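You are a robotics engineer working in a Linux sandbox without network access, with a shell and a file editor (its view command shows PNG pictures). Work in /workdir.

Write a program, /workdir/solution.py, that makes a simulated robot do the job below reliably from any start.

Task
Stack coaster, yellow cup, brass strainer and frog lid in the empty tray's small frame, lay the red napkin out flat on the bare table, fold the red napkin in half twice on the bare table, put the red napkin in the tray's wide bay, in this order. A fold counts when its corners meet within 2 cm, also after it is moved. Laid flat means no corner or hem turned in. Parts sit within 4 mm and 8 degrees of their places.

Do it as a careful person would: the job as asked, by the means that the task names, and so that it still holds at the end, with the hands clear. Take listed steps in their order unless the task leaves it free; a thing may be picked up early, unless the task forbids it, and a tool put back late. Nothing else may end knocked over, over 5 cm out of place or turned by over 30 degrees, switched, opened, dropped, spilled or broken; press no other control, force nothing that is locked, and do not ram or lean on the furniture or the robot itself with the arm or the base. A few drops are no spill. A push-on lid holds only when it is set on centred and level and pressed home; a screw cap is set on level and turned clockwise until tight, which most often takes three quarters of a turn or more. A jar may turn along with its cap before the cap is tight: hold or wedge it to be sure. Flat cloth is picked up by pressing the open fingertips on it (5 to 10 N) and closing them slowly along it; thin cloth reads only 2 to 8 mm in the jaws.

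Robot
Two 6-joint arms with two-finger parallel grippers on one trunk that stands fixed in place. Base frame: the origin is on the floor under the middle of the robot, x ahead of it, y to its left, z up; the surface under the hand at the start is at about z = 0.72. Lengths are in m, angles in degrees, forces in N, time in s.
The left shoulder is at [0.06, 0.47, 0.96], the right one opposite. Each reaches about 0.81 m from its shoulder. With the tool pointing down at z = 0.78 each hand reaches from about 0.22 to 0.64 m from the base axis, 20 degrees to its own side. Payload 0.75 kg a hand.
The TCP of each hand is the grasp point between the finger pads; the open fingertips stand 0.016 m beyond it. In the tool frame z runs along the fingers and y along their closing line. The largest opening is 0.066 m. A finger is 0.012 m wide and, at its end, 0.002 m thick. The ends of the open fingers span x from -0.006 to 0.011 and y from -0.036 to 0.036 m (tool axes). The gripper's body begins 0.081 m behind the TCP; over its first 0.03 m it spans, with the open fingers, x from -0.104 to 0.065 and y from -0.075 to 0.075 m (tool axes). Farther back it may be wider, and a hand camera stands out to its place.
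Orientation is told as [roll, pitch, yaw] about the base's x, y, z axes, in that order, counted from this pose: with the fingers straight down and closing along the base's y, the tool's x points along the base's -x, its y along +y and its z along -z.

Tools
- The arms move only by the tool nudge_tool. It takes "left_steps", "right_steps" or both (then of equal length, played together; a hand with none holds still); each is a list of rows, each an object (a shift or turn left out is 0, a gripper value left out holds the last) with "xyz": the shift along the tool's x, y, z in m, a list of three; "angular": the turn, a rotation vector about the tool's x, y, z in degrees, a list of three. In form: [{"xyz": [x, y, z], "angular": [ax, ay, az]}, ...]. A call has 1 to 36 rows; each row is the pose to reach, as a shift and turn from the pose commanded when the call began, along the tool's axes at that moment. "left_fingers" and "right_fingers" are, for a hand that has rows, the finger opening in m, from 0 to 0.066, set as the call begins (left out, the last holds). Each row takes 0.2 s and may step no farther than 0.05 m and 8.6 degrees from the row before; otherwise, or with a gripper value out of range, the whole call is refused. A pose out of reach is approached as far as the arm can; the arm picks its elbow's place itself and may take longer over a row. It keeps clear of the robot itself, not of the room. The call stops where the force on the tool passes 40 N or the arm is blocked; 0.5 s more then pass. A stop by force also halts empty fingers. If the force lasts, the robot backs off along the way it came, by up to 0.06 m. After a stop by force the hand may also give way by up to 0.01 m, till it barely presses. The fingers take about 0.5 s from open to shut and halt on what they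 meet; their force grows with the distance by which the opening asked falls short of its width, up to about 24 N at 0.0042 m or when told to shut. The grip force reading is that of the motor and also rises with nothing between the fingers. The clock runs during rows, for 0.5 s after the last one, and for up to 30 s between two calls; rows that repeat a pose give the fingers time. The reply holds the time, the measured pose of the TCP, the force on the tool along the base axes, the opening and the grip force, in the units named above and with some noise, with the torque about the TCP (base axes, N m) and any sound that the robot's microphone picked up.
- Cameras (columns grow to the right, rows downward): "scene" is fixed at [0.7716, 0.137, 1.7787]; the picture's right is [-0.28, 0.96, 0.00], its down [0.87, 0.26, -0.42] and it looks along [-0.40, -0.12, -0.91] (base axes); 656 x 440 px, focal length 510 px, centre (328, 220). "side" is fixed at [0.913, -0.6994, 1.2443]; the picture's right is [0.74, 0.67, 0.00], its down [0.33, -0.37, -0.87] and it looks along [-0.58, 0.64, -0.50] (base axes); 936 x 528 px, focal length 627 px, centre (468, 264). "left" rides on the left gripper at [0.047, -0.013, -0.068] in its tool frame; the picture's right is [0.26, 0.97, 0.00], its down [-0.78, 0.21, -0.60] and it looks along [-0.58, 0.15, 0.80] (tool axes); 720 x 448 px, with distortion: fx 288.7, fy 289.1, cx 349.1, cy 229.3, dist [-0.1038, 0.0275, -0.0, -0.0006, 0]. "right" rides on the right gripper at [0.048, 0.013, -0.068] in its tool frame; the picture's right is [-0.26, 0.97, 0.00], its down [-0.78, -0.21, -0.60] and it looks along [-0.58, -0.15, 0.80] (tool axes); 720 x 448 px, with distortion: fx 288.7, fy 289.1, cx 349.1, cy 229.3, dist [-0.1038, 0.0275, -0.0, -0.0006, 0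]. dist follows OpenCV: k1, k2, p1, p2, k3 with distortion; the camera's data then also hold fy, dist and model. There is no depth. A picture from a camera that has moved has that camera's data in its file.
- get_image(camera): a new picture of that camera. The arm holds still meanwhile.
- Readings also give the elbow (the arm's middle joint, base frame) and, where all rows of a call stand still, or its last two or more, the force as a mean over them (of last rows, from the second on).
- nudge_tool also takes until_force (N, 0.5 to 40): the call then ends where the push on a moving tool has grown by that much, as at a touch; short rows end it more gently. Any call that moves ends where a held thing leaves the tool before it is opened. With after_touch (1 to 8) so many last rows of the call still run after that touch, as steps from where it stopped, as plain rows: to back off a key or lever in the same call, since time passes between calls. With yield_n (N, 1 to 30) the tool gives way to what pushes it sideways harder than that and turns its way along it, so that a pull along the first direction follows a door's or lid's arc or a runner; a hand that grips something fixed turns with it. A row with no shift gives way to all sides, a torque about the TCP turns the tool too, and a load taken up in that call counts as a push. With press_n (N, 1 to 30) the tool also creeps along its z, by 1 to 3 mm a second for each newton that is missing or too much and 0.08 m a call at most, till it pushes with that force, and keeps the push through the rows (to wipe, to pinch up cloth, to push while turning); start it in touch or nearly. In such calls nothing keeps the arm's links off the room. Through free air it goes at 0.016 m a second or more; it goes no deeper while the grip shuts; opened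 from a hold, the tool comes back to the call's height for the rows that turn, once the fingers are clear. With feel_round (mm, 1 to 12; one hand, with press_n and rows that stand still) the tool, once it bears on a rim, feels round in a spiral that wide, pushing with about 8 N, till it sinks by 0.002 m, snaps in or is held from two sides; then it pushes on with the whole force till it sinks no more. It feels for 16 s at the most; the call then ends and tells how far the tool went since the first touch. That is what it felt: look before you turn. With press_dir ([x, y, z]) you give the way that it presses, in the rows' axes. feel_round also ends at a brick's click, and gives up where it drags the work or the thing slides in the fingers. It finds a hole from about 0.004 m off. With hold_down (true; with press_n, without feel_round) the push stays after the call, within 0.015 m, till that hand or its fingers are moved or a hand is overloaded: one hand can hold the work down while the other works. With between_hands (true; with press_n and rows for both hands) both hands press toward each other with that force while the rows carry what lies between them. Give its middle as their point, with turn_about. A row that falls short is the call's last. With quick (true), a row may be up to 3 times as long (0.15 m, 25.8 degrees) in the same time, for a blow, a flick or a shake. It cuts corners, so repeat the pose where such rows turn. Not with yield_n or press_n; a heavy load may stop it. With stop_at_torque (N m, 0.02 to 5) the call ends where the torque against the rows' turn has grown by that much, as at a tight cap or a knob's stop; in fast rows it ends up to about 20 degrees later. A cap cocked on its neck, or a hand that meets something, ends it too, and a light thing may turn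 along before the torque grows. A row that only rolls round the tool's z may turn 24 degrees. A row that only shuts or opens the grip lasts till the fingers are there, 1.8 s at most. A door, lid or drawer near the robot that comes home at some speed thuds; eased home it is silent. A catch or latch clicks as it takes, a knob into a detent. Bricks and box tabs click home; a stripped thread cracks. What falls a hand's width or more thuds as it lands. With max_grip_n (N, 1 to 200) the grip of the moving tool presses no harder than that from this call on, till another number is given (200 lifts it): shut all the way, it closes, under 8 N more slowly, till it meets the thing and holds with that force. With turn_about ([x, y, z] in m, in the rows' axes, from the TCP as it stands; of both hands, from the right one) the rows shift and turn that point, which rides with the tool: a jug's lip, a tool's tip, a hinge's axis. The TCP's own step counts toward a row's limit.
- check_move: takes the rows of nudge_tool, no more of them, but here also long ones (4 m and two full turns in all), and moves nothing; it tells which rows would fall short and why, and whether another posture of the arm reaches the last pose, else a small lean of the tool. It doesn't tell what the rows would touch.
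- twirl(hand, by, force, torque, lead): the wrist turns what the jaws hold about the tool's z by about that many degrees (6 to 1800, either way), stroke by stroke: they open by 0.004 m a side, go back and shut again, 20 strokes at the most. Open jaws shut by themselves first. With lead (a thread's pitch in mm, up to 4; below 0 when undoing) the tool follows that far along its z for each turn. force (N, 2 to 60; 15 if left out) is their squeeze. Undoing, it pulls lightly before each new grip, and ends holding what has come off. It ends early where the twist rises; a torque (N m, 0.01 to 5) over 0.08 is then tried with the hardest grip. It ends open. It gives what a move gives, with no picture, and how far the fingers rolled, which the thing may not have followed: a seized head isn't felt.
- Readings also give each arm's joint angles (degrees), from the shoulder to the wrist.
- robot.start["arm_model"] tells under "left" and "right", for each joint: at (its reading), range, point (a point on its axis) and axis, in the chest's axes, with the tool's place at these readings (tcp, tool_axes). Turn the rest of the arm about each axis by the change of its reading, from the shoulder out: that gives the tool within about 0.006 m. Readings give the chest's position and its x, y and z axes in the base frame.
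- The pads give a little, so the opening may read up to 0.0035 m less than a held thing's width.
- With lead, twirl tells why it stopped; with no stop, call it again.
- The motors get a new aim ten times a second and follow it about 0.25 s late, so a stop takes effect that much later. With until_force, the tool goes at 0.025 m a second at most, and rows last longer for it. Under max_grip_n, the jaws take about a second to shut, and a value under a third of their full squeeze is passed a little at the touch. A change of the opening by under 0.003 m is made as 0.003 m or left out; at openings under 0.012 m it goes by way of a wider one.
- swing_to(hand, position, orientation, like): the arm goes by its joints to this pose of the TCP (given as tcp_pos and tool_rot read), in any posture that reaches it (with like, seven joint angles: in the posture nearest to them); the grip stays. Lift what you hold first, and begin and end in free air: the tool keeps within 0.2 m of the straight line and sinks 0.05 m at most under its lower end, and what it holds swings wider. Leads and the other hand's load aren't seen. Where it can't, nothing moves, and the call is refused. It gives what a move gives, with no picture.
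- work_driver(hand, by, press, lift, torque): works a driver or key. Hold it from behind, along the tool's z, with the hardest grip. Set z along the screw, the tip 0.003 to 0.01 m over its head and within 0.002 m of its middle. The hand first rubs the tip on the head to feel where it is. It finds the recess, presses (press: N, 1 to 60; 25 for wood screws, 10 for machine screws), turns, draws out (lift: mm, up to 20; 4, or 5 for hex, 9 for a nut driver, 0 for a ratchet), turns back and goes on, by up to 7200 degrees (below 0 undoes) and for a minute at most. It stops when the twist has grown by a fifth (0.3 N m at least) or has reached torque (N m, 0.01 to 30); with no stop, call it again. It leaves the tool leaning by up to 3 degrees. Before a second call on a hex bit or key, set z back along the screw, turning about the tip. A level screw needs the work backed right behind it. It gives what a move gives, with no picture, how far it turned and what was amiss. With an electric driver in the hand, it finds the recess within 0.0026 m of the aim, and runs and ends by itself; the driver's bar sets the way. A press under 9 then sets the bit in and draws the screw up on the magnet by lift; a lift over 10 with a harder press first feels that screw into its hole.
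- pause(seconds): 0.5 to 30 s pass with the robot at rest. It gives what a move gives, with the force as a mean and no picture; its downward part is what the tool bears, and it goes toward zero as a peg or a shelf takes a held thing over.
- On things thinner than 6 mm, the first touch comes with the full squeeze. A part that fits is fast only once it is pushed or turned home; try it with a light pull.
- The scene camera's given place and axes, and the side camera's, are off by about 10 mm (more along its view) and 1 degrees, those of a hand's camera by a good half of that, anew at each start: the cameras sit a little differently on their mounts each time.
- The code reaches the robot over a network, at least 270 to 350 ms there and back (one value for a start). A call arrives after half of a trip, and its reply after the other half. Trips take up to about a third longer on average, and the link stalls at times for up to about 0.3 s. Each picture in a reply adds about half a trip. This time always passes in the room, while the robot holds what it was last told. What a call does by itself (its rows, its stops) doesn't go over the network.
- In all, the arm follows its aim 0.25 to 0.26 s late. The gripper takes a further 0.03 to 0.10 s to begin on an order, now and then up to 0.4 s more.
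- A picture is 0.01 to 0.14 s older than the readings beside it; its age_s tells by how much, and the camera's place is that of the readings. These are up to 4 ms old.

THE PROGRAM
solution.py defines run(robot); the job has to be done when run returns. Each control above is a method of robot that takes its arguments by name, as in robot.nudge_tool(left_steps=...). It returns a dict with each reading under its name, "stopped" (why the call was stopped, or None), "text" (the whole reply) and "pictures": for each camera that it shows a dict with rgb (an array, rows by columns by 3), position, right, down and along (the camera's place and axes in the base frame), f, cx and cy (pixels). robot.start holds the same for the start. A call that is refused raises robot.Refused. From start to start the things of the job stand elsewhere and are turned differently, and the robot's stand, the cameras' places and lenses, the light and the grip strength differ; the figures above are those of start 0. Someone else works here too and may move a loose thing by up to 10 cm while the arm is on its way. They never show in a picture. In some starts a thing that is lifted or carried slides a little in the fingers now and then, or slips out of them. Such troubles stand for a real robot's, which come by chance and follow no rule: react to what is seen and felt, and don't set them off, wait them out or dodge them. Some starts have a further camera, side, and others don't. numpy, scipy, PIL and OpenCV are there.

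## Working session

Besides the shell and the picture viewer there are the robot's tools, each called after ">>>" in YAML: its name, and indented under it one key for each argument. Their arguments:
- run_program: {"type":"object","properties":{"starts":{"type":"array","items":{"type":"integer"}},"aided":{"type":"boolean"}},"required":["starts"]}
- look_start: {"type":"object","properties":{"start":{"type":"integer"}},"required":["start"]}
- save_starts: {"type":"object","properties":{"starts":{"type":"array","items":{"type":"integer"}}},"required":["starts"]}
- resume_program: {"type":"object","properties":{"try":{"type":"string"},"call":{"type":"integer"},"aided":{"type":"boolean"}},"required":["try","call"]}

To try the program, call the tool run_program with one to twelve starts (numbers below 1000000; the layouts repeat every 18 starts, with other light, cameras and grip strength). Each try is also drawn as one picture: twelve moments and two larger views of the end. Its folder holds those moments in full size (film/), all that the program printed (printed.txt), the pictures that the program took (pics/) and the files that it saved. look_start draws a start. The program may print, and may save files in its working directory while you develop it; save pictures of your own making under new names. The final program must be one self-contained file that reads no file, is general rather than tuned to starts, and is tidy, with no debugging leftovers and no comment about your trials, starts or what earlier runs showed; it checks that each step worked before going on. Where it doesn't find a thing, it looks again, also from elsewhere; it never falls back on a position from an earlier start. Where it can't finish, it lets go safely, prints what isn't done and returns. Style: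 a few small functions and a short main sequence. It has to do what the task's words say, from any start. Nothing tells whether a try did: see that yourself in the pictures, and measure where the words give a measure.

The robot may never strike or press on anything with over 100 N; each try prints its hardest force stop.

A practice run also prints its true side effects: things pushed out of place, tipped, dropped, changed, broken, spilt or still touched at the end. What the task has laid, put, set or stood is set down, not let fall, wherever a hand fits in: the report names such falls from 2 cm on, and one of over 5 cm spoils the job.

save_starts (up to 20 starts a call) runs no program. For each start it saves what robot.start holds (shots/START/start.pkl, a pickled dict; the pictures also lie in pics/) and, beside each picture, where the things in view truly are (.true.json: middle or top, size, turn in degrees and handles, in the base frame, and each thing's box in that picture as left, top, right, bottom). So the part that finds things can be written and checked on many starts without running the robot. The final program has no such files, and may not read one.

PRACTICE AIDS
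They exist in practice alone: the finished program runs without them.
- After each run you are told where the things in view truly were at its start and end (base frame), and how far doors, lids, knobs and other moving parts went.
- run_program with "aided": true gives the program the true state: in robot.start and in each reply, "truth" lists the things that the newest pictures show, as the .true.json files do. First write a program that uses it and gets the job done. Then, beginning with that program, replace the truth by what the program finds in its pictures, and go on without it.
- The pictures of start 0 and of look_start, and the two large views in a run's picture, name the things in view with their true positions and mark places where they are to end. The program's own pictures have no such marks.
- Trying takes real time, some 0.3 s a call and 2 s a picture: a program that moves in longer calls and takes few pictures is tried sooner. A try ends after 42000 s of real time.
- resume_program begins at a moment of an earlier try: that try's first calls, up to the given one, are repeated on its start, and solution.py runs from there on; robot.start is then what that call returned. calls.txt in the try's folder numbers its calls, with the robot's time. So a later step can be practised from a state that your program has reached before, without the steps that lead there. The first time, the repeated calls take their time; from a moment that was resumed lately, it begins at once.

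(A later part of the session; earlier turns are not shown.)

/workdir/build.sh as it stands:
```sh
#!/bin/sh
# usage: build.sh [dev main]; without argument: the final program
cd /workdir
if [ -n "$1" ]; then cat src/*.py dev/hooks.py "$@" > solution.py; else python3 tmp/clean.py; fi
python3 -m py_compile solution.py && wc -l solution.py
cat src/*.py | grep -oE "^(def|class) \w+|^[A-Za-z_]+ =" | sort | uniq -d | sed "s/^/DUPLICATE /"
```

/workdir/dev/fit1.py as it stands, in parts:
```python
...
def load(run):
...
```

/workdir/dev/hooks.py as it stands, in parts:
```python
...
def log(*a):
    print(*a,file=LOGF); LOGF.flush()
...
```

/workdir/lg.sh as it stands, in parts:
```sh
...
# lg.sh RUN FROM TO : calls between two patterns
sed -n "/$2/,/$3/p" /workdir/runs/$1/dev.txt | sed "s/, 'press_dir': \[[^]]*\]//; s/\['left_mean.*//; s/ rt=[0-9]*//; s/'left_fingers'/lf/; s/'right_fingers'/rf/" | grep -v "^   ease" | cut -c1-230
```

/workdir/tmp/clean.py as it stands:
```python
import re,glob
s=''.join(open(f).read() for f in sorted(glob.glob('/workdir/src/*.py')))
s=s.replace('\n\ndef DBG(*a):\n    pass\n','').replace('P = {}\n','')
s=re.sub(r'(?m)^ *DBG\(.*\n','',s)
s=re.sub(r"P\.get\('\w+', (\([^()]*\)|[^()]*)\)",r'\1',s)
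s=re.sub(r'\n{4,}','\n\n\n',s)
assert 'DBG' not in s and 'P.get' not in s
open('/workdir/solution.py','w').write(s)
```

>>> run_program:
  starts: [446,447,448,449,450,451,452,453,454,455]
  aided: true

```text
start 446: the program ran to its end; ended at 678 s after 377 calls; force stops 0; side effects: none; picture: runs/254_start446/film.png
truly, at the start (base frame, m): wooden coaster middle [0.545, 0.385, 0.728], turned -138.0 degrees; yellow guest cup middle [0.568, 0.152, 0.745], turned 175.0 degrees; brass strainer middle [0.452, 0.167, 0.736], turned -127.0 degrees; frog lid middle [0.362, 0.115, 0.737], turned -78.0 degrees; red napkin middle [0.384, -0.202, 0.738], its own corners [[0.315, -0.122, 0.749], [0.299, -0.259, 0.748], [0.456, -0.283, 0.725], [0.464, -0.133, 0.73]], 31% lying open; bare table top [0.493, 0.14, 0.72], turned -90.0 degrees; tray's wide bay top [0.385, 0.464, 0.726], turned -90.0 degrees; bamboo dish middle [0.387, -0.203, 0.731], turned -94.0 degrees; guest tray middle [0.385, 0.42, 0.728], turned -90.0 degrees
truly, at the end (base frame, m): wooden coaster middle [0.385, 0.325, 0.734], turned -90.0 degrees; yellow guest cup middle [0.385, 0.325, 0.765], turned 142.0 degrees; brass strainer middle [0.384, 0.326, 0.784], turned -117.0 degrees; frog lid middle [0.384, 0.327, 0.811], turned -38.0 degrees; red napkin middle [0.436, 0.033, 0.725], its own corners [[0.5, 0.102, 0.722], [0.501, 0.095, 0.721], [0.494, 0.111, 0.723], [0.494, 0.064, 0.723]], 26% lying open; bare table top [0.493, 0.14, 0.72], turned -90.0 degrees; tray's wide bay top [0.385, 0.464, 0.726], turned -90.0 degrees; bamboo dish middle [0.387, -0.203, 0.731], turned -94.0 degrees; guest tray middle [0.385, 0.42, 0.728], turned -90.0 degrees
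truly, parts that move: tea scale tare button slides from 0 (shut) to 2 (open) mm: -0 at the start, -0 to -0 on the way, -0 at the end

start 447: the program ran to its end; ended at 753 s after 410 calls; force stops 0; side effects: cloth dish was pushed out of place; picture: runs/254_start447/film.png
truly, at the start (base frame, m): wooden coaster middle [0.642, 0.342, 0.728], turned 5.0 degrees; yellow guest cup middle [0.613, 0.081, 0.745], turned -7.0 degrees; brass strainer middle [0.472, 0.174, 0.736], turned 147.0 degrees; frog lid middle [0.515, 0.046, 0.737], turned 133.0 degrees; red napkin middle [0.484, -0.222, 0.738], its own corners [[0.42, -0.137, 0.749], [0.394, -0.273, 0.748], [0.549, -0.308, 0.725], [0.568, -0.159, 0.73]], 31% lying open; bare table top [0.543, 0.09, 0.72], turned -90.0 degrees; tray's wide bay top [0.435, 0.414, 0.726], turned -90.0 degrees; bamboo dish middle [0.486, -0.223, 0.731], turned -99.0 degrees; guest tray middle [0.435, 0.37, 0.728], turned -90.0 degrees
truly, at the end (base frame, m): wooden coaster middle [0.436, 0.278, 0.734], turned 90.0 degrees; yellow guest cup middle [0.435, 0.278, 0.765], turned -39.0 degrees; brass strainer middle [0.436, 0.277, 0.784], turned 156.0 degrees; frog lid middle [0.438, 0.277, 0.811], turned 167.0 degrees; red napkin middle [0.435, 0.426, 0.733], its own corners [[0.499, 0.492, 0.733], [0.493, 0.501, 0.73], [0.523, 0.451, 0.729], [0.523, 0.457, 0.727]], 28% lying open; bare table top [0.543, 0.09, 0.72], turned -90.0 degrees; tray's wide bay top [0.436, 0.416, 0.726], turned -90.0 degrees; guest tray middle [0.436, 0.372, 0.728], turned -90.0 degrees; bamboo dish middle [0.497, -0.167, 0.731], turned -97.0 degrees
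truly, parts that move: tea scale tare button slides from 0 (shut) to 2 (open) mm: -0 at the start, -0 to -0 on the way, -0 at the end

start 448: the program ran to its end; ended at 675 s after 383 calls; force stops 0; side effects: none; picture: runs/254_start448/film.png
truly, at the start (base frame, m): wooden coaster middle [0.504, 0.226, 0.728], turned 80.0 degrees; yellow guest cup middle [0.518, -0.031, 0.745], turned -127.0 degrees; brass strainer middle [0.461, 0.059, 0.736], turned -8.0 degrees; frog lid middle [0.292, 0.017, 0.737], turned 68.0 degrees; red napkin middle [0.444, -0.344, 0.738], its own corners [[0.369, -0.27, 0.749], [0.364, -0.408, 0.748], [0.522, -0.419, 0.725], [0.518, -0.268, 0.73]], 31% lying open; bare table top [0.443, -0.01, 0.72], turned -90.0 degrees; tray's wide bay top [0.335, 0.314, 0.726], turned -90.0 degrees; bamboo dish middle [0.447, -0.345, 0.731], turned -90.0 degrees; guest tray middle [0.335, 0.27, 0.728], turned -90.0 degrees; spare wooden slat middle [0.641, 0.335, 0.886], turned -90.0 degrees; box lid middle [0.57, -0.58, 0.806], turned -85.0 degrees
truly, at the end (base frame, m): wooden coaster middle [0.334, 0.175, 0.734], turned 90.0 degrees; yellow guest cup middle [0.335, 0.175, 0.765], turned -156.0 degrees; brass strainer middle [0.337, 0.177, 0.784], turned -8.0 degrees; frog lid middle [0.337, 0.177, 0.811], turned 52.0 degrees; red napkin middle [0.414, -0.075, 0.724], its own corners [[0.491, -0.025, 0.723], [0.49, -0.028, 0.721], [0.469, -0.002, 0.722], [0.487, 0.001, 0.721]], 29% lying open; bare table top [0.443, -0.01, 0.72], turned -90.0 degrees; tray's wide bay top [0.335, 0.314, 0.726], turned -90.0 degrees; guest tray middle [0.335, 0.27, 0.728], turned -90.0 degrees; bamboo dish middle [0.447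, -0.345, 0.731], turned -90.0 degrees
truly, parts that move: tea scale tare button slides from 0 (shut) to 2 (open) mm: -0 at the start, -0 to -0 on the way, -0 at the end

start 449: the program ran to its end; ended at 725 s after 427 calls; force stops 1, the hardest at 47 N; side effects: none; picture: runs/254_start449/film.png
truly, at the start (base frame, m): wooden coaster middle [0.534, 0.303, 0.728], turned 107.0 degrees; yellow guest cup middle [0.534, 0.176, 0.745], turned 163.0 degrees; brass strainer middle [0.458, 0.067, 0.736], turned 55.0 degrees; frog lid middle [0.287, 0.162, 0.737], turned -83.0 degrees; red napkin middle [0.323, -0.311, 0.738], its own corners [[0.264, -0.223, 0.749], [0.231, -0.357, 0.748], [0.383, -0.4, 0.725], [0.41, -0.252, 0.73]], 31% lying open; bare table top [0.443, 0.09, 0.72], turned -90.0 degrees; tray's wide bay top [0.335, 0.414, 0.726], turned -90.0 degrees; spare wooden slat middle [0.642, 0.435, 0.886], turned -90.0 degrees; guest tray middle [0.335, 0.37, 0.728], turned -90.0 degrees; white tea cup middle [0.652, 0.508, 0.872], turned 145.0 degrees; bamboo dish middle [0.325, -0.312, 0.731], turned -102.0 degrees; white-rimmed tasting cup middle [0.745, 0.203, 0.754], turned -160.0 degrees; purple-banded tea cup middle [0.615, 0.585, 0.876], turned 171.0 degrees; two-frog rock figurine middle [0.731, 0.473, 0.823], turned -90.0 degrees; wide white-rimmed tea cup middle [0.71, 0.532, 0.838], turned -176.0 degrees; pitted tasting cup middle [0.777, 0.107, 0.756], turned 175.0 degrees
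truly, at the end (base frame, m): wooden coaster middle [0.336, 0.276, 0.734], turned 90.0 degrees; yellow guest cup middle [0.337, 0.276, 0.765], turned 170.0 degrees; brass strainer middle [0.336, 0.276, 0.784], turned 70.0 degrees; frog lid middle [0.336, 0.276, 0.811], turned -45.0 degrees; red napkin middle [0.427, -0.019, 0.724], its own corners [[0.501, 0.047, 0.726], [0.502, 0.041, 0.723], [0.495, 0.034, 0.73], [0.494, 0.045, 0.726]], 26% lying open; bare table top [0.443, 0.09, 0.72], turned -90.0 degrees; tray's wide bay top [0.335, 0.414, 0.726], turned -90.0 degrees; bamboo dish middle [0.326, -0.312, 0.731], turned -102.0 degrees; guest tray middle [0.335, 0.37, 0.728], turned -90.0 degrees
truly, parts that move: tea scale tare button slides from 0 (shut) to 2 (open) mm: -0 at the start, -0 to -0 on the way, -0 at the end

start 450: the program ran to its end; ended at 736 s after 414 calls; force stops 0; side effects: none; picture: runs/254_start450/film.png
truly, at the start (base frame, m): wooden coaster middle [0.597, 0.286, 0.728], turned 164.0 degrees; yellow guest cup middle [0.587, 0.156, 0.745], turned 103.0 degrees; brass strainer middle [0.428, 0.124, 0.736], turned 94.0 degrees; frog lid middle [0.366, 0.035, 0.737], turned -45.0 degrees; red napkin middle [0.399, -0.296, 0.738], its own corners [[0.318, -0.228, 0.749], [0.323, -0.365, 0.748], [0.481, -0.365, 0.725], [0.466, -0.215, 0.73]], 31% lying open; bare table top [0.493, 0.04, 0.72], turned -90.0 degrees; tray's wide bay top [0.385, 0.364, 0.726], turned -90.0 degrees; guest tray middle [0.385, 0.32, 0.728], turned -90.0 degrees; bamboo dish middle [0.401, -0.297, 0.731], turned -86.0 degrees; spare wooden slat middle [0.692, 0.385, 0.886], turned -90.0 degrees
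truly, at the end (base frame, m): wooden coaster middle [0.384, 0.221, 0.734], turned -90.0 degrees; yellow guest cup middle [0.386, 0.222, 0.765], turned 62.0 degrees; brass strainer middle [0.387, 0.222, 0.784], turned 94.0 degrees; frog lid middle [0.388, 0.223, 0.811], turned -3.0 degrees; red napkin middle [0.436, -0.053, 0.725], its own corners [[0.51, 0.014, 0.722], [0.51, 0.006, 0.721], [0.502, 0.006, 0.728], [0.503, 0.015, 0.722]], 26% lying open; bare table top [0.493, 0.04, 0.72], turned -90.0 degrees; tray's wide bay top [0.385, 0.359, 0.726], turned -90.0 degrees; guest tray middle [0.385, 0.315, 0.728], turned -90.0 degrees; bamboo dish middle [0.402, -0.297, 0.731], turned -86.0 degrees
truly, parts that move: tea scale tare button slides from 0 (shut) to 2 (open) mm: -0 at the start, -0 to -0 on the way, -0 at the end

start 451: the program ran to its end; ended at 793 s after 441 calls; force stops 0; side effects: none; picture: runs/254_start451/film.png
truly, at the start (base frame, m): wooden coaster middle [0.575, 0.3, 0.728], turned -81.0 degrees; yellow guest cup middle [0.564, 0.192, 0.745], turned -87.0 degrees; brass strainer middle [0.48, 0.098, 0.736], turned -136.0 degrees; frog lid middle [0.374, 0.106, 0.737], turned -177.0 degrees; red napkin middle [0.407, -0.265, 0.738], its own corners [[0.317, -0.209, 0.749], [0.343, -0.345, 0.748], [0.499, -0.321, 0.725], [0.462, -0.175, 0.73]], 31% lying open; bare table top [0.493, 0.04, 0.72], turned -90.0 degrees; tray's wide bay top [0.385, 0.364, 0.726], turned -90.0 degrees; bamboo dish middle [0.41, -0.265, 0.731], turned -77.0 degrees; guest tray middle [0.385, 0.32, 0.728], turned -90.0 degrees
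truly, at the end (base frame, m): wooden coaster middle [0.386, 0.225, 0.734], turned 90.0 degrees; yellow guest cup middle [0.385, 0.225, 0.765], turned -93.0 degrees; brass strainer middle [0.383, 0.224, 0.784], turned -131.0 degrees; frog lid middle [0.384, 0.225, 0.811], turned -113.0 degrees; red napkin middle [0.376, 0.331, 0.739], its own corners [[0.433, 0.314, 0.727], [0.417, 0.317, 0.727], [0.474, 0.337, 0.74], [0.427, 0.374, 0.727]], 28% lying open; bare table top [0.493, 0.04, 0.72], turned -90.0 degrees; tray's wide bay top [0.385, 0.364, 0.726], turned -90.0 degrees; guest tray middle [0.385, 0.32, 0.728], turned -90.0 degrees; bamboo dish middle [0.41, -0.265, 0.731], turned -77.0 degrees
truly, parts that move: tea scale tare button slides from 0 (shut) to 2 (open) mm: -0 at the start, -0 to -0 on the way, -0 at the end

start 452: the program ran to its end; ended at 753 s after 398 calls; force stops 0; side effects: none; picture: runs/254_start452/film.png
truly, at the start (base frame, m): wooden coaster middle [0.743, 0.305, 0.728], turned 52.0 degrees; yellow guest cup middle [0.667, 0.168, 0.745], turned 4.0 degrees; brass strainer middle [0.491, 0.064, 0.736], turned -88.0 degrees; frog lid middle [0.484, 0.175, 0.737], turned -159.0 degrees; red napkin middle [0.527, -0.272, 0.738], its own corners [[0.443, -0.208, 0.749], [0.455, -0.345, 0.748], [0.613, -0.337, 0.725], [0.591, -0.188, 0.73]], 31% lying open; bare table top [0.593, 0.09, 0.72], turned -90.0 degrees; tray's wide bay top [0.485, 0.414, 0.726], turned -90.0 degrees; bamboo dish middle [0.53, -0.273, 0.731], turned -83.0 degrees
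truly, at the end (base frame, m): wooden coaster middle [0.487, 0.275, 0.734], turned 91.0 degrees; yellow guest cup middle [0.486, 0.274, 0.765], turned -25.0 degrees; brass strainer middle [0.485, 0.275, 0.784], turned -69.0 degrees; frog lid middle [0.485, 0.275, 0.811], turned 162.0 degrees; red napkin middle [0.46, 0.014, 0.724], its own corners [[0.526, 0.076, 0.722], [0.524, 0.072, 0.721], [0.538, 0.068, 0.726], [0.539, 0.077, 0.721]], 29% lying open; bare table top [0.593, 0.09, 0.72], turned -90.0 degrees; tray's wide bay top [0.486, 0.414, 0.726], turned -90.0 degrees; guest tray middle [0.486, 0.37, 0.728], turned -90.0 degrees

start 453: the program ran to its end; ended at 692 s after 383 calls; force stops 0; side effects: none; picture: runs/254_start453/film.png
truly, at the start (base frame, m): wooden coaster middle [0.629, 0.334, 0.728], turned -34.0 degrees; yellow guest cup middle [0.627, 0.224, 0.745], turned -83.0 degrees; brass strainer middle [0.566, 0.04, 0.736], turned 46.0 degrees; frog lid middle [0.452, 0.105, 0.737], turned -124.0 degrees; red napkin middle [0.468, -0.21, 0.738], its own corners [[0.384, -0.147, 0.749], [0.396, -0.284, 0.748], [0.555, -0.275, 0.725], [0.531, -0.126, 0.73]], 31% lying open; bare table top [0.543, 0.09, 0.72], turned -90.0 degrees; tray's wide bay top [0.435, 0.414, 0.726], turned -90.0 degrees; bamboo dish middle [0.471, -0.211, 0.731], turned -82.0 degrees
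truly, at the end (base frame, m): wooden coaster middle [0.434, 0.276, 0.734], turned 90.0 degrees; yellow guest cup middle [0.434, 0.277, 0.765], turned -57.0 degrees; brass strainer middle [0.436, 0.277, 0.784], turned 107.0 degrees; frog lid middle [0.435, 0.276, 0.811], turned -97.0 degrees; red napkin middle [0.419, 0.003, 0.728], its own corners [[0.507, 0.03, 0.721], [0.5, 0.025, 0.72], [0.508, 0.027, 0.725], [0.513, 0.039, 0.722]], 24% lying open; bare table top [0.543, 0.09, 0.72], turned -90.0 degrees; tray's wide bay top [0.435, 0.414, 0.726], turned -90.0 degrees; guest tray middle [0.435, 0.37, 0.728], turned -90.0 degrees; bamboo dish middle [0.471, -0.211, 0.731], turned -82.0 degrees

start 454: the program ran to its end; ended at 681 s after 378 calls; force stops 0; side effects: none; picture: runs/254_start454/film.png
truly, at the start (base frame, m): wooden coaster middle [0.579, 0.25, 0.728], turned 118.0 degrees; yellow guest cup middle [0.596, 0.135, 0.745], turned -98.0 degrees; brass strainer middle [0.511, 0.093, 0.736], turned 33.0 degrees; frog lid middle [0.367, -0.012, 0.737], turned 26.0 degrees; red napkin middle [0.424, -0.328, 0.738], its own corners [[0.364, -0.242, 0.749], [0.333, -0.376, 0.748], [0.486, -0.417, 0.725], [0.511, -0.268, 0.73]], 31% lying open; bare table top [0.493, 0.04, 0.72], turned -90.0 degrees; tray's wide bay top [0.385, 0.364, 0.726], turned -90.0 degrees; guest tray middle [0.385, 0.32, 0.728], turned -90.0 degrees; bamboo dish middle [0.427, -0.33, 0.731], turned -101.0 degrees
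truly, at the end (base frame, m): wooden coaster middle [0.386, 0.225, 0.734], turned 90.0 degrees; yellow guest cup middle [0.386, 0.225, 0.765], turned -143.0 degrees; brass strainer middle [0.387, 0.225, 0.784], turned 40.0 degrees; frog lid middle [0.387, 0.225, 0.811], turned 76.0 degrees; red napkin middle [0.477, -0.05, 0.731], its own corners [[0.535, 0.02, 0.721], [0.505, -0.011, 0.72], [0.542, -0.02, 0.733], [0.541, 0.013, 0.721]], 21% lying open; bare table top [0.493, 0.04, 0.72], turned -90.0 degrees; tray's wide bay top [0.385, 0.364, 0.726], turned -90.0 degrees; guest tray middle [0.385, 0.32, 0.728], turned -90.0 degrees; bamboo dish middle [0.427, -0.33, 0.731], turned -101.0 degrees
truly, parts that move: tea scale tare button slides from 0 (shut) to 2 (open) mm: -0 at the start, -0 to -0 on the way, -0 at the end

start 455: the program ran to its end; ended at 369 s after 199 calls; force stops 0; side effects: none; picture: runs/254_start455/film.png
truly, at the start (base frame, m): wooden coaster middle [0.535, 0.364, 0.728], turned 6.0 degrees; yellow guest cup middle [0.655, 0.22, 0.745], turned 102.0 degrees; brass strainer middle [0.438, 0.171, 0.736], turned 28.0 degrees; frog lid middle [0.332, 0.219, 0.737], turned -62.0 degrees; red napkin middle [0.416, -0.261, 0.738], its own corners [[0.35, -0.178, 0.749], [0.328, -0.314, 0.748], [0.483, -0.345, 0.725], [0.498, -0.195, 0.73]], 31% lying open; bare table top [0.493, 0.14, 0.72], turned -90.0 degrees; tray's wide bay top [0.385, 0.464, 0.726], turned -90.0 degrees; guest tray middle [0.385, 0.42, 0.728], turned -90.0 degrees; spare wooden slat middle [0.692, 0.485, 0.886], turned -90.0 degrees; white tea cup middle [0.702, 0.558, 0.872], turned 145.0 degrees; purple-banded tea cup middle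 [0.665, 0.635, 0.876], turned 171.0 degrees; white-rimmed tasting cup middle [0.795, 0.253, 0.754], turned -160.0 degrees; two-frog rock figurine middle [0.781, 0.522, 0.823], turned -90.0 degrees; wide white-rimmed tea cup middle [0.76, 0.582, 0.838], turned -176.0 degrees; bamboo dish middle [0.419, -0.262, 0.731], turned -97.0 degrees; moss-green koi tea cup middle [0.842, 0.536, 0.852], turned 135.0 degrees
truly, at the end (base frame, m): wooden coaster middle [0.385, 0.324, 0.734], turned 90.0 degrees; yellow guest cup middle [0.386, 0.323, 0.765], turned 46.0 degrees; brass strainer middle [0.34, 0.138, 0.743], turned 143.0 degrees; frog lid middle [0.332, 0.219, 0.737], turned -62.0 degrees; red napkin middle [0.416, -0.261, 0.738], its own corners [[0.35, -0.178, 0.749], [0.328, -0.314, 0.748], [0.483, -0.345, 0.725], [0.498, -0.195, 0.73]], 31% lying open; bare table top [0.493, 0.14, 0.72], turned -90.0 degrees; tray's wide bay top [0.385, 0.464, 0.726], turned -90.0 degrees; bamboo dish middle [0.419, -0.262, 0.731], turned -97.0 degrees; guest tray middle [0.385, 0.42, 0.728], turned -90.0 degrees
truly, parts that move: tea scale tare button slides from 0 (shut) to 2 (open) mm: -0 at the start, -0 to -0 on the way, -0 at the end
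```

```bash
cd /workdir; ./build.sh; for d in runs/254_*; do echo "== $d"; grep ^RES $d/dev.txt | grep -E "RES +(F1|F2|CYC|REL|carry|Trouble|Error|taken|ear)|Traceback|File" | cut -c5-170 | sed 's/, /,/g; s/  */ /g; s/3D [0-9]* //'; done; grep -h -A8 "RES Error" runs/254_*/dev.txt | head -20 | cut -c1-200
```

```text
1950 solution.py
== runs/254_start446
F1 True T-B left [5,10,4] right [10,2,2]
 taken True [0.0018,0.0018] [[-23,0,-32],[-26,-5,-28]] [44,22,104]
 ear [36]
F2 True xy 21 [[-10,-7,1],[-2,-1,2],[1,7,4],[10,0,7]]
CYC 1 142 xy 21 [[-10,-7,1],[-2,-1,2],[1,7,4],[10,0,7]]
 taken True [0.0027,0.0021] [[-20,4,-21],[-22,2,-29],[-28,0,-35],[-29,-2,-29]] [60,29,96]
 carry lay 0.0027 hd-1 t56>-78 [87,-350,19] [[-20,3,-21],[-21,1,-28],[-27,-1,-36],[-29,-2,-30]]
REL 1 xy 12 [[-2,-6,1],[-3,1,2],[3,6,4],[2,0,7]]
CYC 0 145 xy 12 [[-2,-6,1],[-3,1,2],[3,6,4],[2,0,7]]
 taken True [0.0021,0.0015] [[-24,51,-21],[-23,51,-30],[-22,7,5],[-25,0,-43]] [63,28,98]
Trouble cannot pick up
== runs/254_start447
F1 True T-B left [7,-3,7] right [15,7,3]
 taken True [0.002,0.002] [[-21,2,-48],[-23,0,-43]] [41,23,95]
 ear [45]
F2 True xy 29 [[-16,5,3],[-5,3,2],[9,-1,1],[11,-6,1]]
CYC 1 138 xy 29 [[-16,5,3],[-5,3,2],[9,-1,1],[11,-6,1]]
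 taken True [0.0027,0.0016] [[-20,3,-27],[-23,2,-26],[-42,3,-6],[-41,1,-1]] [62,28,110]
 carry lay 0.0027 hd-1 t56>-76 [62,-336,21] [[-20,2,-27],[-24,1,-25],[-42,3,-5],[-41,2,0]]
REL 1 xy 41 [[-15,15,7],[-10,12,8],[13,-10,1],[12,-16,1]]
CYC 0 144 xy 41 [[-15,15,7],[-10,12,8],[13,-10,1],[12,-16,1]]
 taken True [0.0027,0.0016] [[-21,0,-33],[-24,-1,-32],[-41,13,11],[-39,11,17]] [63,26,116]
 carry lay 0.0027 hd0 t42>-72 [45,82,26] [[-19,-4,-33],[-23,-8,-28],[-40,5,15],[-39,1,19]]
REL 0 xy 58 [[-16,26,10],[-10,17,13],[14,-18,7],[14,-24,9]]
== runs/254_start448
F1 True T-B left [14,0,5] right [12,5,3]
 taken True [0.0017,0.0017] [[-24,3,-54],[-28,2,-45]] [39,24,103]
 ear [46]
F2 True xy 25 [[-14,-5,1],[1,-4,2],[6,11,1],[7,-1,3]]
CYC 0 147 xy 25 [[-14,-5,1],[1,-4,2],[6,11,1],[7,-1,3]]
 taken True [0.0027,0.0025] [[-34,5,-14],[-37,1,-16],[-42,4,-30],[-36,-2,-22]] [70,28,95]
 carry lay 0.0027 hd0 t42>-72 [114,-325,21] [[-33,5,-15],[-38,1,-16],[-38,6,-35],[-35,-1,-23]]
REL 0 xy 17 [[1,-7,1],[3,-3,2],[0,10,1],[-2,-2,4]]
CYC 1 149 xy 17 [[1,-7,1],[3,-3,2],[0,10,1],[-2,-2,4]]
 taken True [0.0017,0.0017] [[-35,43,-15],[-37,41,-19],[-45,18,-41],[-27,6,-48]] [69,30,95]
Trouble cannot pick up
== runs/254_start449
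F1 True T-B left [5,6,4] right [8,3,8]
 taken True [0.0019,0.0019] [[-21,7,-34],[-24,-1,-31]] [42,23,107]
 ear [40]
F2 True xy 14 [[-4,-5,1],[4,0,2],[-5,7,2],[5,-4,9]]
CYC 3 141 xy 14 [[-4,-5,1],[4,0,2],[-5,7,2],[5,-4,9]]
 taken True [0.0026,0.0022] [[-38,8,-23],[-40,5,-30],[-37,4,-30],[-38,-6,-19]] [61,28,95]
 carry lay 0.0026 hd1 t57>-80 [118,-362,26] [[-38,6,-22],[-39,4,-29],[-37,3,-30],[-37,-4,-18]]
REL 3 xy 18 [[2,1,3],[1,8,7],[-2,2,6],[-2,-10,10]]
CYC 1 141 xy 18 [[2,1,3],[1,8,7],[-2,2,6],[-2,-10,10]]
 taken True [0.0019,0.0015] [[-33,49,-23],[-32,48,-31],[-35,10,-28],[-34,-4,-15]] [58,29,98]
Trouble cannot pick up
== runs/254_start450
F1 True T-B left [6,6,3] right [8,5,14]
 taken True [0.0018,0.0018] [[-22,8,-42],[-27,-4,-34]] [41,25,104]
 ear [44]
F2 True xy 13 [[-4,-5,1],[5,-2,3],[-5,7,1],[3,1,6]]
CYC 2 139 xy 13 [[-4,-5,1],[5,-2,3],[-5,7,1],[3,1,6]]
 taken True [0.0029,0.0021] [[-39,8,-6],[-43,3,-11],[-41,3,-19],[-40,-6,-8]] [64,27,95]
 carry lay 0.0027 hd-0 t43>-72 [73,-328,21] [[-37,14,-5],[-42,8,-11],[-40,5,-18],[-38,-9,-10]]
REL 2 xy 10 [[1,-3,1],[1,3,2],[-1,4,3],[-2,-6,9]]
CYC 1 141 xy 10 [[1,-3,1],[1,3,2],[-1,4,3],[-2,-6,9]]
 taken True [0.0018,0.0016] [[-35,53,-14],[-35,56,-22],[-37,9,-27],[-35,1,-21]] [62,29,99]
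Trouble cannot pick up
== runs/254_start451
F1 True T-B left [6,5,5] right [12,6,9]
 taken True [0.0018,0.0018] [[-36,-1,-42],[-35,-11,-38]] [45,24,102]
 ear [46]
F2 True xy 12 [[-8,-2,1],[-1,2,1],[4,2,2],[4,-2,5]]
CYC 2 140 xy 12 [[-8,-2,1],[-1,2,1],[4,2,2],[4,-2,5]]
 taken True [0.0023,0.0021] [[-25,3,-28],[-27,3,-33],[-44,10,-28],[-51,1,-16]] [60,34,100]
 carry lay 0.0025 hd-0 t42>-73 [56,-329,18] [[-24,4,-29],[-27,4,-34],[-43,10,-28],[-50,0,-16]]
REL 2 xy 28 [[-10,3,1],[-10,8,2],[7,1,1],[11,-11,4]]
CYC 1 141 xy 28 [[-10,3,1],[-10,8,2],[7,1,1],[11,-11,4]]
 taken True [0.0023,0.0018] [[3,42,-9],[-2,42,-12],[-58,10,23],[-60,-7,34]] [69,36,96]
 carry lay 0.0023 hd1 t55>-76 [45,82,20] [[29,-39,72],[13,-41,78],[8,-5,27],[-29,-38,60]]
REL 1 xy 60 [[-21,-18,7],[-5,-21,7],[-11,39,7],[36,2,20]]
== runs/254_start452
F1 True T-B left [5,7,4] right [16,6,4]
 taken True [0.002,0.0017] [[-37,1,-39],[-37,-8,-35]] [42,27,95]
 ear [46]
F2 True xy 23 [[-11,-5,1],[-5,-1,1],[5,7,1],[11,-2,5]]
CYC 0 148 xy 23 [[-11,-5,1],[-5,-1,1],[5,7,1],[11,-2,5]]
 taken True [0.0025,0.0017] [[-28,5,-20],[-31,4,-26],[-45,7,-25],[-43,-9,-19]] [68,30,104]
 carry lay 0.0025 hd0 t42>-72 [8,-330,20] [[-28,5,-21],[-31,4,-25],[-43,8,-26],[-43,-8,-20]]
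REL 0 xy 14 [[-8,-1,1],[-6,3,1],[6,4,1],[6,-5,6]]
CYC 1 143 xy 14 [[-8,-1,1],[-6,3,1],[6,4,1],[6,-5,6]]
 taken False [0.0661,0.0] [[9,7,80],[7,10,77],[-6,13,77],[-6,2,77]] False
Trouble cannot pick up
== runs/254_start453
F1 True T-B left [6,4,2] right [8,7,14]
 taken True [0.002,0.0022] [[-21,-3,-26],[-14,-12,-20]] [39,21,106]
 ear [37]
F2 True xy 26 [[-3,-8,1],[4,-3,3],[-5,18,11],[5,-6,9]]
CYC 0 148 xy 26 [[-3,-8,1],[4,-3,3],[-5,18,11],[5,-6,9]]
 taken True [0.0029,0.0022] [[-30,5,-14],[-34,0,-18],[-39,-1,-26],[-26,-21,1]] [71,27,95]
 carry lay 0.0026 hd0 t42>-72 [21,-337,23] [[-31,7,-9],[-34,2,-18],[-40,-1,-22],[-27,-20,2]]
REL 0 xy 39 [[-2,-4,1],[1,3,2],[2,20,1],[-3,-19,13]]
CYC 1 147 xy 39 [[-2,-4,1],[1,3,2],[2,20,1],[-3,-19,13]]
 taken True [0.002,0.002] [[-40,13,1],[-44,9,-7],[-44,17,-17],[-45,-8,2]] [68,29,95]
Trouble cannot pick up
== runs/254_start454
F1 True T-B left [36,9,4] right [-4,-20,3]
 taken True [0.002,0.0018] [[-15,3,-47],[-30,-1,-19]] [42,25,95]
 ear [42]
F2 True xy 41 [[-17,-20,0],[7,14,2],[-5,19,1],[16,-13,8]]
CYC 3 127 xy 41 [[-17,-20,0],[7,14,2],[-5,19,1],[16,-13,8]]
 taken True [0.002,0.0018] [[0,40,4],[-34,56,-17],[-38,24,-23],[-36,-13,4]] [62,28,95]
 taken True [0.002,0.0007] [[2,34,-3],[-28,50,-30],[-40,28,-29],[-42,0,-8]] [59,30,95]
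Trouble cannot pick up
== runs/254_start455
Trouble the strainer does not sit in its place
```

```bash
cd /workdir && grep -v "^RES  \(slide\|far\|off\)" runs/254_start455/dev.txt | tail -32 | cut -c1-190 | sed 's/, /,/g; s/  */ /g'; python3 - <<'E'
import pickle,numpy as np
L=pickle.load(open('runs/254_start447/log.pkl','rb')); print(type(L),len(L)); e=L[5]; print(type(e), [type(x) for x in e] if not isinstance(e,dict) else list(e)); print(str(e)[:500])
E
grep -n -i "dish\|wad" runs/254_start447/dev.txt | cut -c1-200 | head; grep ^RES runs/254_start454/dev.txt | sed -n '/LAY/,/F1 /p' | cut -c5-170 | sed 's/, /,/g; s/  */ /g' | grep -E "LAY|before|ridge|trial|F1" | tail -14
```

```text
#183 t=342.2 rt=273 2 {} l:[0.3587,0.1435,0.7602][-2.1,-4.6,-44.1] F[-3.6,3.6,3.3] w0.0659 
 miss l [ 0.5 -1.3 -0.1]
#184 t=344.3 rt=275 1 {'max_grip_n': 22,'left_fingers': 0.0} l:[0.3607,0.1432,0.7599][-1.8,-4.7,-44.1] F[-3.0,4.5,2.9] w0.027 ['left_mean force: [-4.05,4.49,2.81]','right_mean for
#185 t=345.7 rt=276 3 {'left_fingers': 0.066} l:[0.3601,0.1437,0.7833][-1.8,-4.4,-44.1] F[0.8,-0.5,-6.1] w0.0659 
 miss l [-0.4 1. -1.6]
 ease 0.0 ['hd-70 t0>0']
#186 t=349.1 rt=278 12 {'left_fingers': 0.066} l:[0.1623,0.2145,0.9895][-2.3,-0.3,-67.4] F[3.1,-6.6,-0.3] w0.0659 
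 miss l [-0.5 0.6 1.9]
#187 pic {'camera': 'scene'}
 ease 0.0 ['hd-59 t5>-59']
#188 t=353.6 rt=282 14 {'left_fingers': 0.066} l:[0.3217,0.1725,0.8561][-2.5,-4.1,-55.3] F[-0.1,-0.3,3.8] w0.0659 
 miss l [-2.9 0.6 -2.9]
#189 pic {'camera': 'left'}
 ease 0.0 ['hd-59 t5>-59']
#190 t=355.8 rt=284 4 {'left_fingers': 0.066} l:[0.342,0.1525,0.8071][-2.3,-4.5,-55.1] F[-4.7,4.3,2.5] w0.0659 
 miss l [0.7 0.5 1.5]
#191 pic {'camera': 'left'}
#192 t=357.6 rt=285 2 {} l:[0.341,0.1533,0.7851][-2.2,-4.6,-55.0] F[1.6,-0.6,2.7] w0.0659 
 miss l [-1. 0.7 -0.5]
#193 t=359.1 rt=286 3 {} l:[0.3424,0.1532,0.7654][-1.8,-4.7,-55.3] F[1.0,0.5,3.3] w0.0659 
 miss l [ 0.4 0.2 -0.1]
#194 t=360.3 rt=287 2 {} l:[0.3415,0.153,0.7599][-1.8,-4.6,-55.3] F[0.1,0.6,3.7] w0.0659 
 miss l [-0.6 -0.1 -0.6]
#195 t=362.3 rt=289 1 {'max_grip_n': 22,'left_fingers': 0.0} l:[0.3406,0.1527,0.7587][-2.2,-4.5,-54.9] F[-0.9,2.0,1.1] w0.0274 ['left_mean force: [-1.18,1.17,2.82]','right_mean fo
#196 t=363.8 rt=290 3 {'left_fingers': 0.066} l:[0.3428,0.1498,0.7837][-2.1,-4.9,-55.0] F[0.5,-0.7,-5.3] w0.0659 
 miss l [ 2.5 -2.6 0. ]
 ease 0.0 ['hd-70 t0>0']
#197 t=367.9 rt=292 16 {'left_fingers': 0.066} l:[0.1615,0.2154,0.9904][-2.0,0.3,-67.3] F[4.3,-7.0,0.1] w0.0659 
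 miss l [-1.2 1.6 2.8]
#198 pic {'camera': 'scene'}
RES Trouble the strainer does not sit in its place
#199 pic {'camera': 'side'}
<class 'tuple'> 2Traceback (most recent call last):
  File "<stdin>", line 2, in <module>
IndexError: tuple index out of range
```

View /workdir/runs/254_start447/film.png

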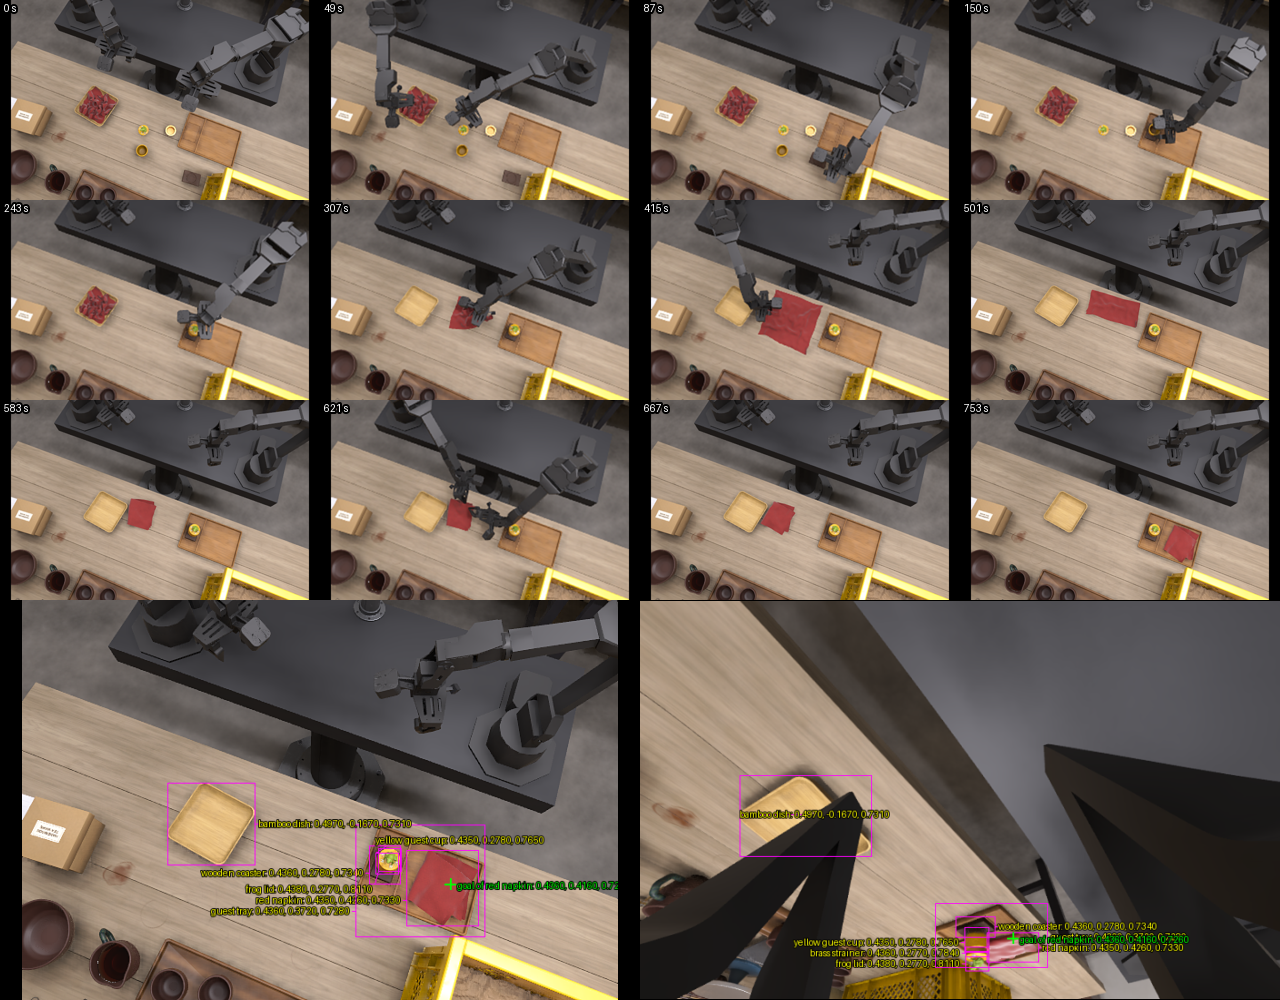

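```bash
cd /workdir && sed -n '/RES F1 /,/RES F2 /p' runs/254_start447/dev.txt | sed -n '/RES  sight/,$p' | grep -v "miss" | head -36 | sed "s/, /,/g; s/  */ /g; s/l:\[.*\] w[0-9.]* r:/r:/; s/\['left_mean.*//" | cut -c1-170; python3 - <<'E'
import pickle,numpy as np
L=pickle.load(open('runs/254_start447/log.pkl','rb')); print([ (type(x),len(x)) for x in L]); 
for x in L:
    e=x[0] if isinstance(x,list) else next(iter(x.items())); print(str(e)[:300])
E
grep -n "def mark" -A14 src/d_survey.py; sed -n 1,60p src/b1_room.py | cut -c1-170
```

```text
RES sight ([-14,-3],[[4,2,7],[4,4,6]])
 ease 0.2 ['hd-5 t57>137','hd-82 t37>-28']
#281 t=536.8 rt=753 15 {} r:[0.3787,-0.085,0.7695][49.4,31.4,24.1] F[-9.0,-7.1,6.5] w0.0659 
#282 pic {'camera': 'side'}
RES slide hd-5 t57>137 [54,81,-2] [-9,103,18] [[-8,8,6],[-10,8,5]]
 ease 0.1 ['hd7 t55>141','hd-82 t40>-35']
#283 t=539.4 rt=761 6 {} r:[0.3749,-0.0378,0.7615][48.2,26.9,30.0] F[-11.8,-9.8,8.5] w0.0655 
#284 pic {'camera': 'side'}
RES slide hd6 t54>141 [52,83,1] [37,98,9] [[2,9,5],[-2,9,5]]
 ease 0.1 ['hd4 t54>137']
#285 t=541.8 rt=769 3 {'right_fingers': 0.006} r:[0.3726,-0.061,0.7519][48.3,26.5,27.7] F[13.2,8.2,-8.8] w0.0059 
#286 pic {'camera': 'side'}
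RES slide hd4 t54>138 [53,78,-4] [36,102,20] [[1,3,34],[-1,8,32]]
 ease 0.0 ['hd6 t45>103','hd-84 t36>-32']
#287 t=545.2 rt=780 10 {} r:[0.4436,-0.0537,0.7485][43.7,6.2,7.8] F[9.9,4.7,-6.6] w0.0059 
#288 pic {'camera': 'side'}
RES slide hd6 t45>103 [59,50,-12] [37,23,15] [[8,-3,50],[11,-6,46]]
#289 t=546.7 rt=785 1 {'right_fingers': 0.0} r:[0.4443,-0.054,0.749][43.6,6.0,7.4] F[9.4,5.0,-0.8] w0.002 
#290 pic {'camera': 'side'}
#291 pic {'camera': 'left'}
RES taken True [0.002,0.002] [[-21,2,-48],[-23,0,-43]] [41,23,95]
#292 pic {'camera': 'left'}
RES ear [45]
 ease 0.6 ['hd-58 t32>-35','hd-1 t53>81']
#293 t=550.2 rt=796 6 {} r:[0.4098,-0.0927,0.7732][52.1,-0.9,-6.9] F[6.3,5.1,-7.4] w0.002 
 ease 0.3 ['hd-37 t39>-40','hd0 t44>76']
#294 t=554.7 rt=810 18 {} r:[0.4081,-0.1627,0.8074][43.8,-5.1,-7.9] F[0.2,-0.5,-6.0] w0.002 
#295 pic {'camera': 'right'}
RES sight ([-13,-65],[[1,19,10],[12,10,16]])
#296 pic {'camera': 'side'}
RES far [506,29] c [[-1,19,10],[-12,10,16],[-218,86,115],[-214,79,111]] tips [[-191,178,75],[-185,90,76]] ['hd-37 t39>-39','hd1 t45>76'] [0.002,0.002]
 ease 0.0 ['hd5 t32>-35','hd0 t28>69']
#297 t=559.6 rt=825 15 {} r:[0.4768,-0.0724,0.8007][26.3,-7.4,-7.1] F[-8.9,-7.0,1.5] w0.002 
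#298 pic {'camera': 'right'}
RES sight ([-8,7],[[0,16,10],[10,6,16]])
#299 pic {'camera': 'side'}
[(<class 'dict'>, 23), (<class 'list'>, 135)]
('stopped', None)
(2, 'scene', {'stopped': None, 'text': "t: 4.8\nleft_tcp_pos: [0.1604, 0.2207, 0.986]\nleft_tool_rot: [0.4, -0.1, -69.8]\nleft_force: [2.7, -6.4, 1.9]\nleft_torque: [0.04, 0.06, 0.02]\nleft_grip_width: 0.0659\nleft_grip_force: 0.1\nleft_joint angles: [68.3, -15.1, 0.0, 120.5, -0.4, 74.6, -1.4]\nleft
32:def mark(room, *things):
33-    """Tells the room where these things stand."""
34-    for thing in things:
35-        top = thing.hull[:, 2].max() + {LID: 0.025, DISH: 0.005}.get(thing, 0.002)
36-        room.put(thing.name, thing.place + UP * top / 2, [*thing.half, top / 2], thing.yaw)
37-
38-
39-def furnish(room, scene, over_tray, margin):
40-    """Tells the room where the table's edge, the tray, the dish and the crate are."""
41-    room.edge = find_edge(scene)
42-    mark(room, TRAY, DISH)
43-    corner = find_crate(over_tray)
44-    if corner is not None:
45-        room.put("crate", at_height(corner + 0.2, 0.155), np.array([.2, .2, .155]) + margin)
46-


# ---------------------------------------------------------------- keeping clear

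def hand_balls():
    """Balls that enclose a hand, fingers first: x, y, z and radius in its frame, and the side it opens to."""
    fingers = [(0, side * r / 2, -back, r, side) for back, r in ((.03, .009), (.055, .015), (.08, .021))
               for side in (-1, 1)]
    rail = [(x, y, -.11, .017, 0) for x in (-.015, .015) for y in (-.06, -.03, 0, .03, .06)]
    camera = [(x, y, -.093, .016, 0) for x in (.04, .053) for y in (-.012, .012)]
    rest = [(-.05, 0, -.125, .025, 0), (-.085, 0, -.125, .028, 0), (-.085, 0, -.15, .025, 0),
            (0, 0, -.15, .04, 0), (0, 0, -.19, .04, 0)]
    return np.array(fingers + rail + camera + rest)


class Room:
    """What the arms must keep clear of, and how far poses fail to."""

    BALLS = hand_balls()
    RADII = np.r_[BALLS[:, 3], [.04] * 5]
    MARGIN = 0.007

    def __init__(self):
        self.boxes, self.edge = {}, None
        self.put("platform", [-.04, 0, .805], [.218, .62, .046])

    def put(self, name, middle, half, yaw=0.0):
        self.boxes[name] = (level(middle, yaw), np.array(half))

    def top_near(self, point, radius):
        """The height of the tallest thing on the table within a radius of a point."""
        return max([TABLE] + [pose[2, 3] + half[2] for pose, half in self.boxes.values() if norm(
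            np.maximum(np.abs((point - pose[:3, 3]) @ pose[:3, :2]) - half[:2], 0)) <= radius])

    def bare(self, points, margin):
        """Whether all points lie on the bare table, with a margin to its edge and to the things on it."""
        return all(point[0] > self.edge + margin and self.top_near(point, margin) == TABLE for point in points)

    def arm_strain(self, arm, poses, width, stretch=0):
        """For a stack of poses: the centres of the arm's balls, and by how much each limit is passed."""
        elbow, wrist, angles = arm.posture(poses)
        local = self.BALLS[:, :3] + np.outer(self.BALLS[:, 4], [0, width / 2, 0])
        hand = np.einsum("nij,kj->nki", poses[:, :3, :3], local) + poses[:, None, :3, 3]
        balls = np.hstack([hand, wrist[:, None] + (elbow - wrist)[:, None] * np.linspace(0, 1, 5)[:, None]])
        out, rise = norm((wrist - arm.shoulder)[:, None, :2]), wrist[:, 2:] - arm.shoulder[2]
        span = np.hypot(out, rise)
        down, aside = angles[:, 1:2] * np.cos(np.radians(angles[:, :1])), angles[:, 1:2] * np.sin(np.radians(angles[:, :1]))
        over = [span - 0.57 - stretch, 0.2 - span, (np.abs(angles[:, 1:]) - [118, 162]) / 500, (29 - down - np.hypot(aside, 10)) / 500,
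                np.hypot(out - 0.302, np.minimum(rise - 0.047, 0)) - 0.294, (TABLE + self.MARGIN + self.RADII - balls[..., 2])[:, 6:]]
        for pose, half in self.boxes.values():
            beyond = np.abs((balls - pose[:3, 3]) @ pose[:3, :3]) - half
            over.append(self.RADII + self.MARGIN - norm(np.maximum(beyond, 0)) - np.minimum(beyond.max(-1), 0))
        return balls, np.hstack(over)

    def strain(self, poses, widths, moving):
        """By how much the moving arms pass each limit, for stacks of poses of one or both arms."""
        parts = [self.arm_strain(arm, poses[arm], widths[arm]) for arm in poses]
        over = [part[1] for arm, part in zip(poses, parts) if arm in moving]
        if len(parts) == 2:
            apart = norm(parts[0][0][:, :, None] - parts[1][0][:, None]) - self.RADII - self.RADII[:, None]
```

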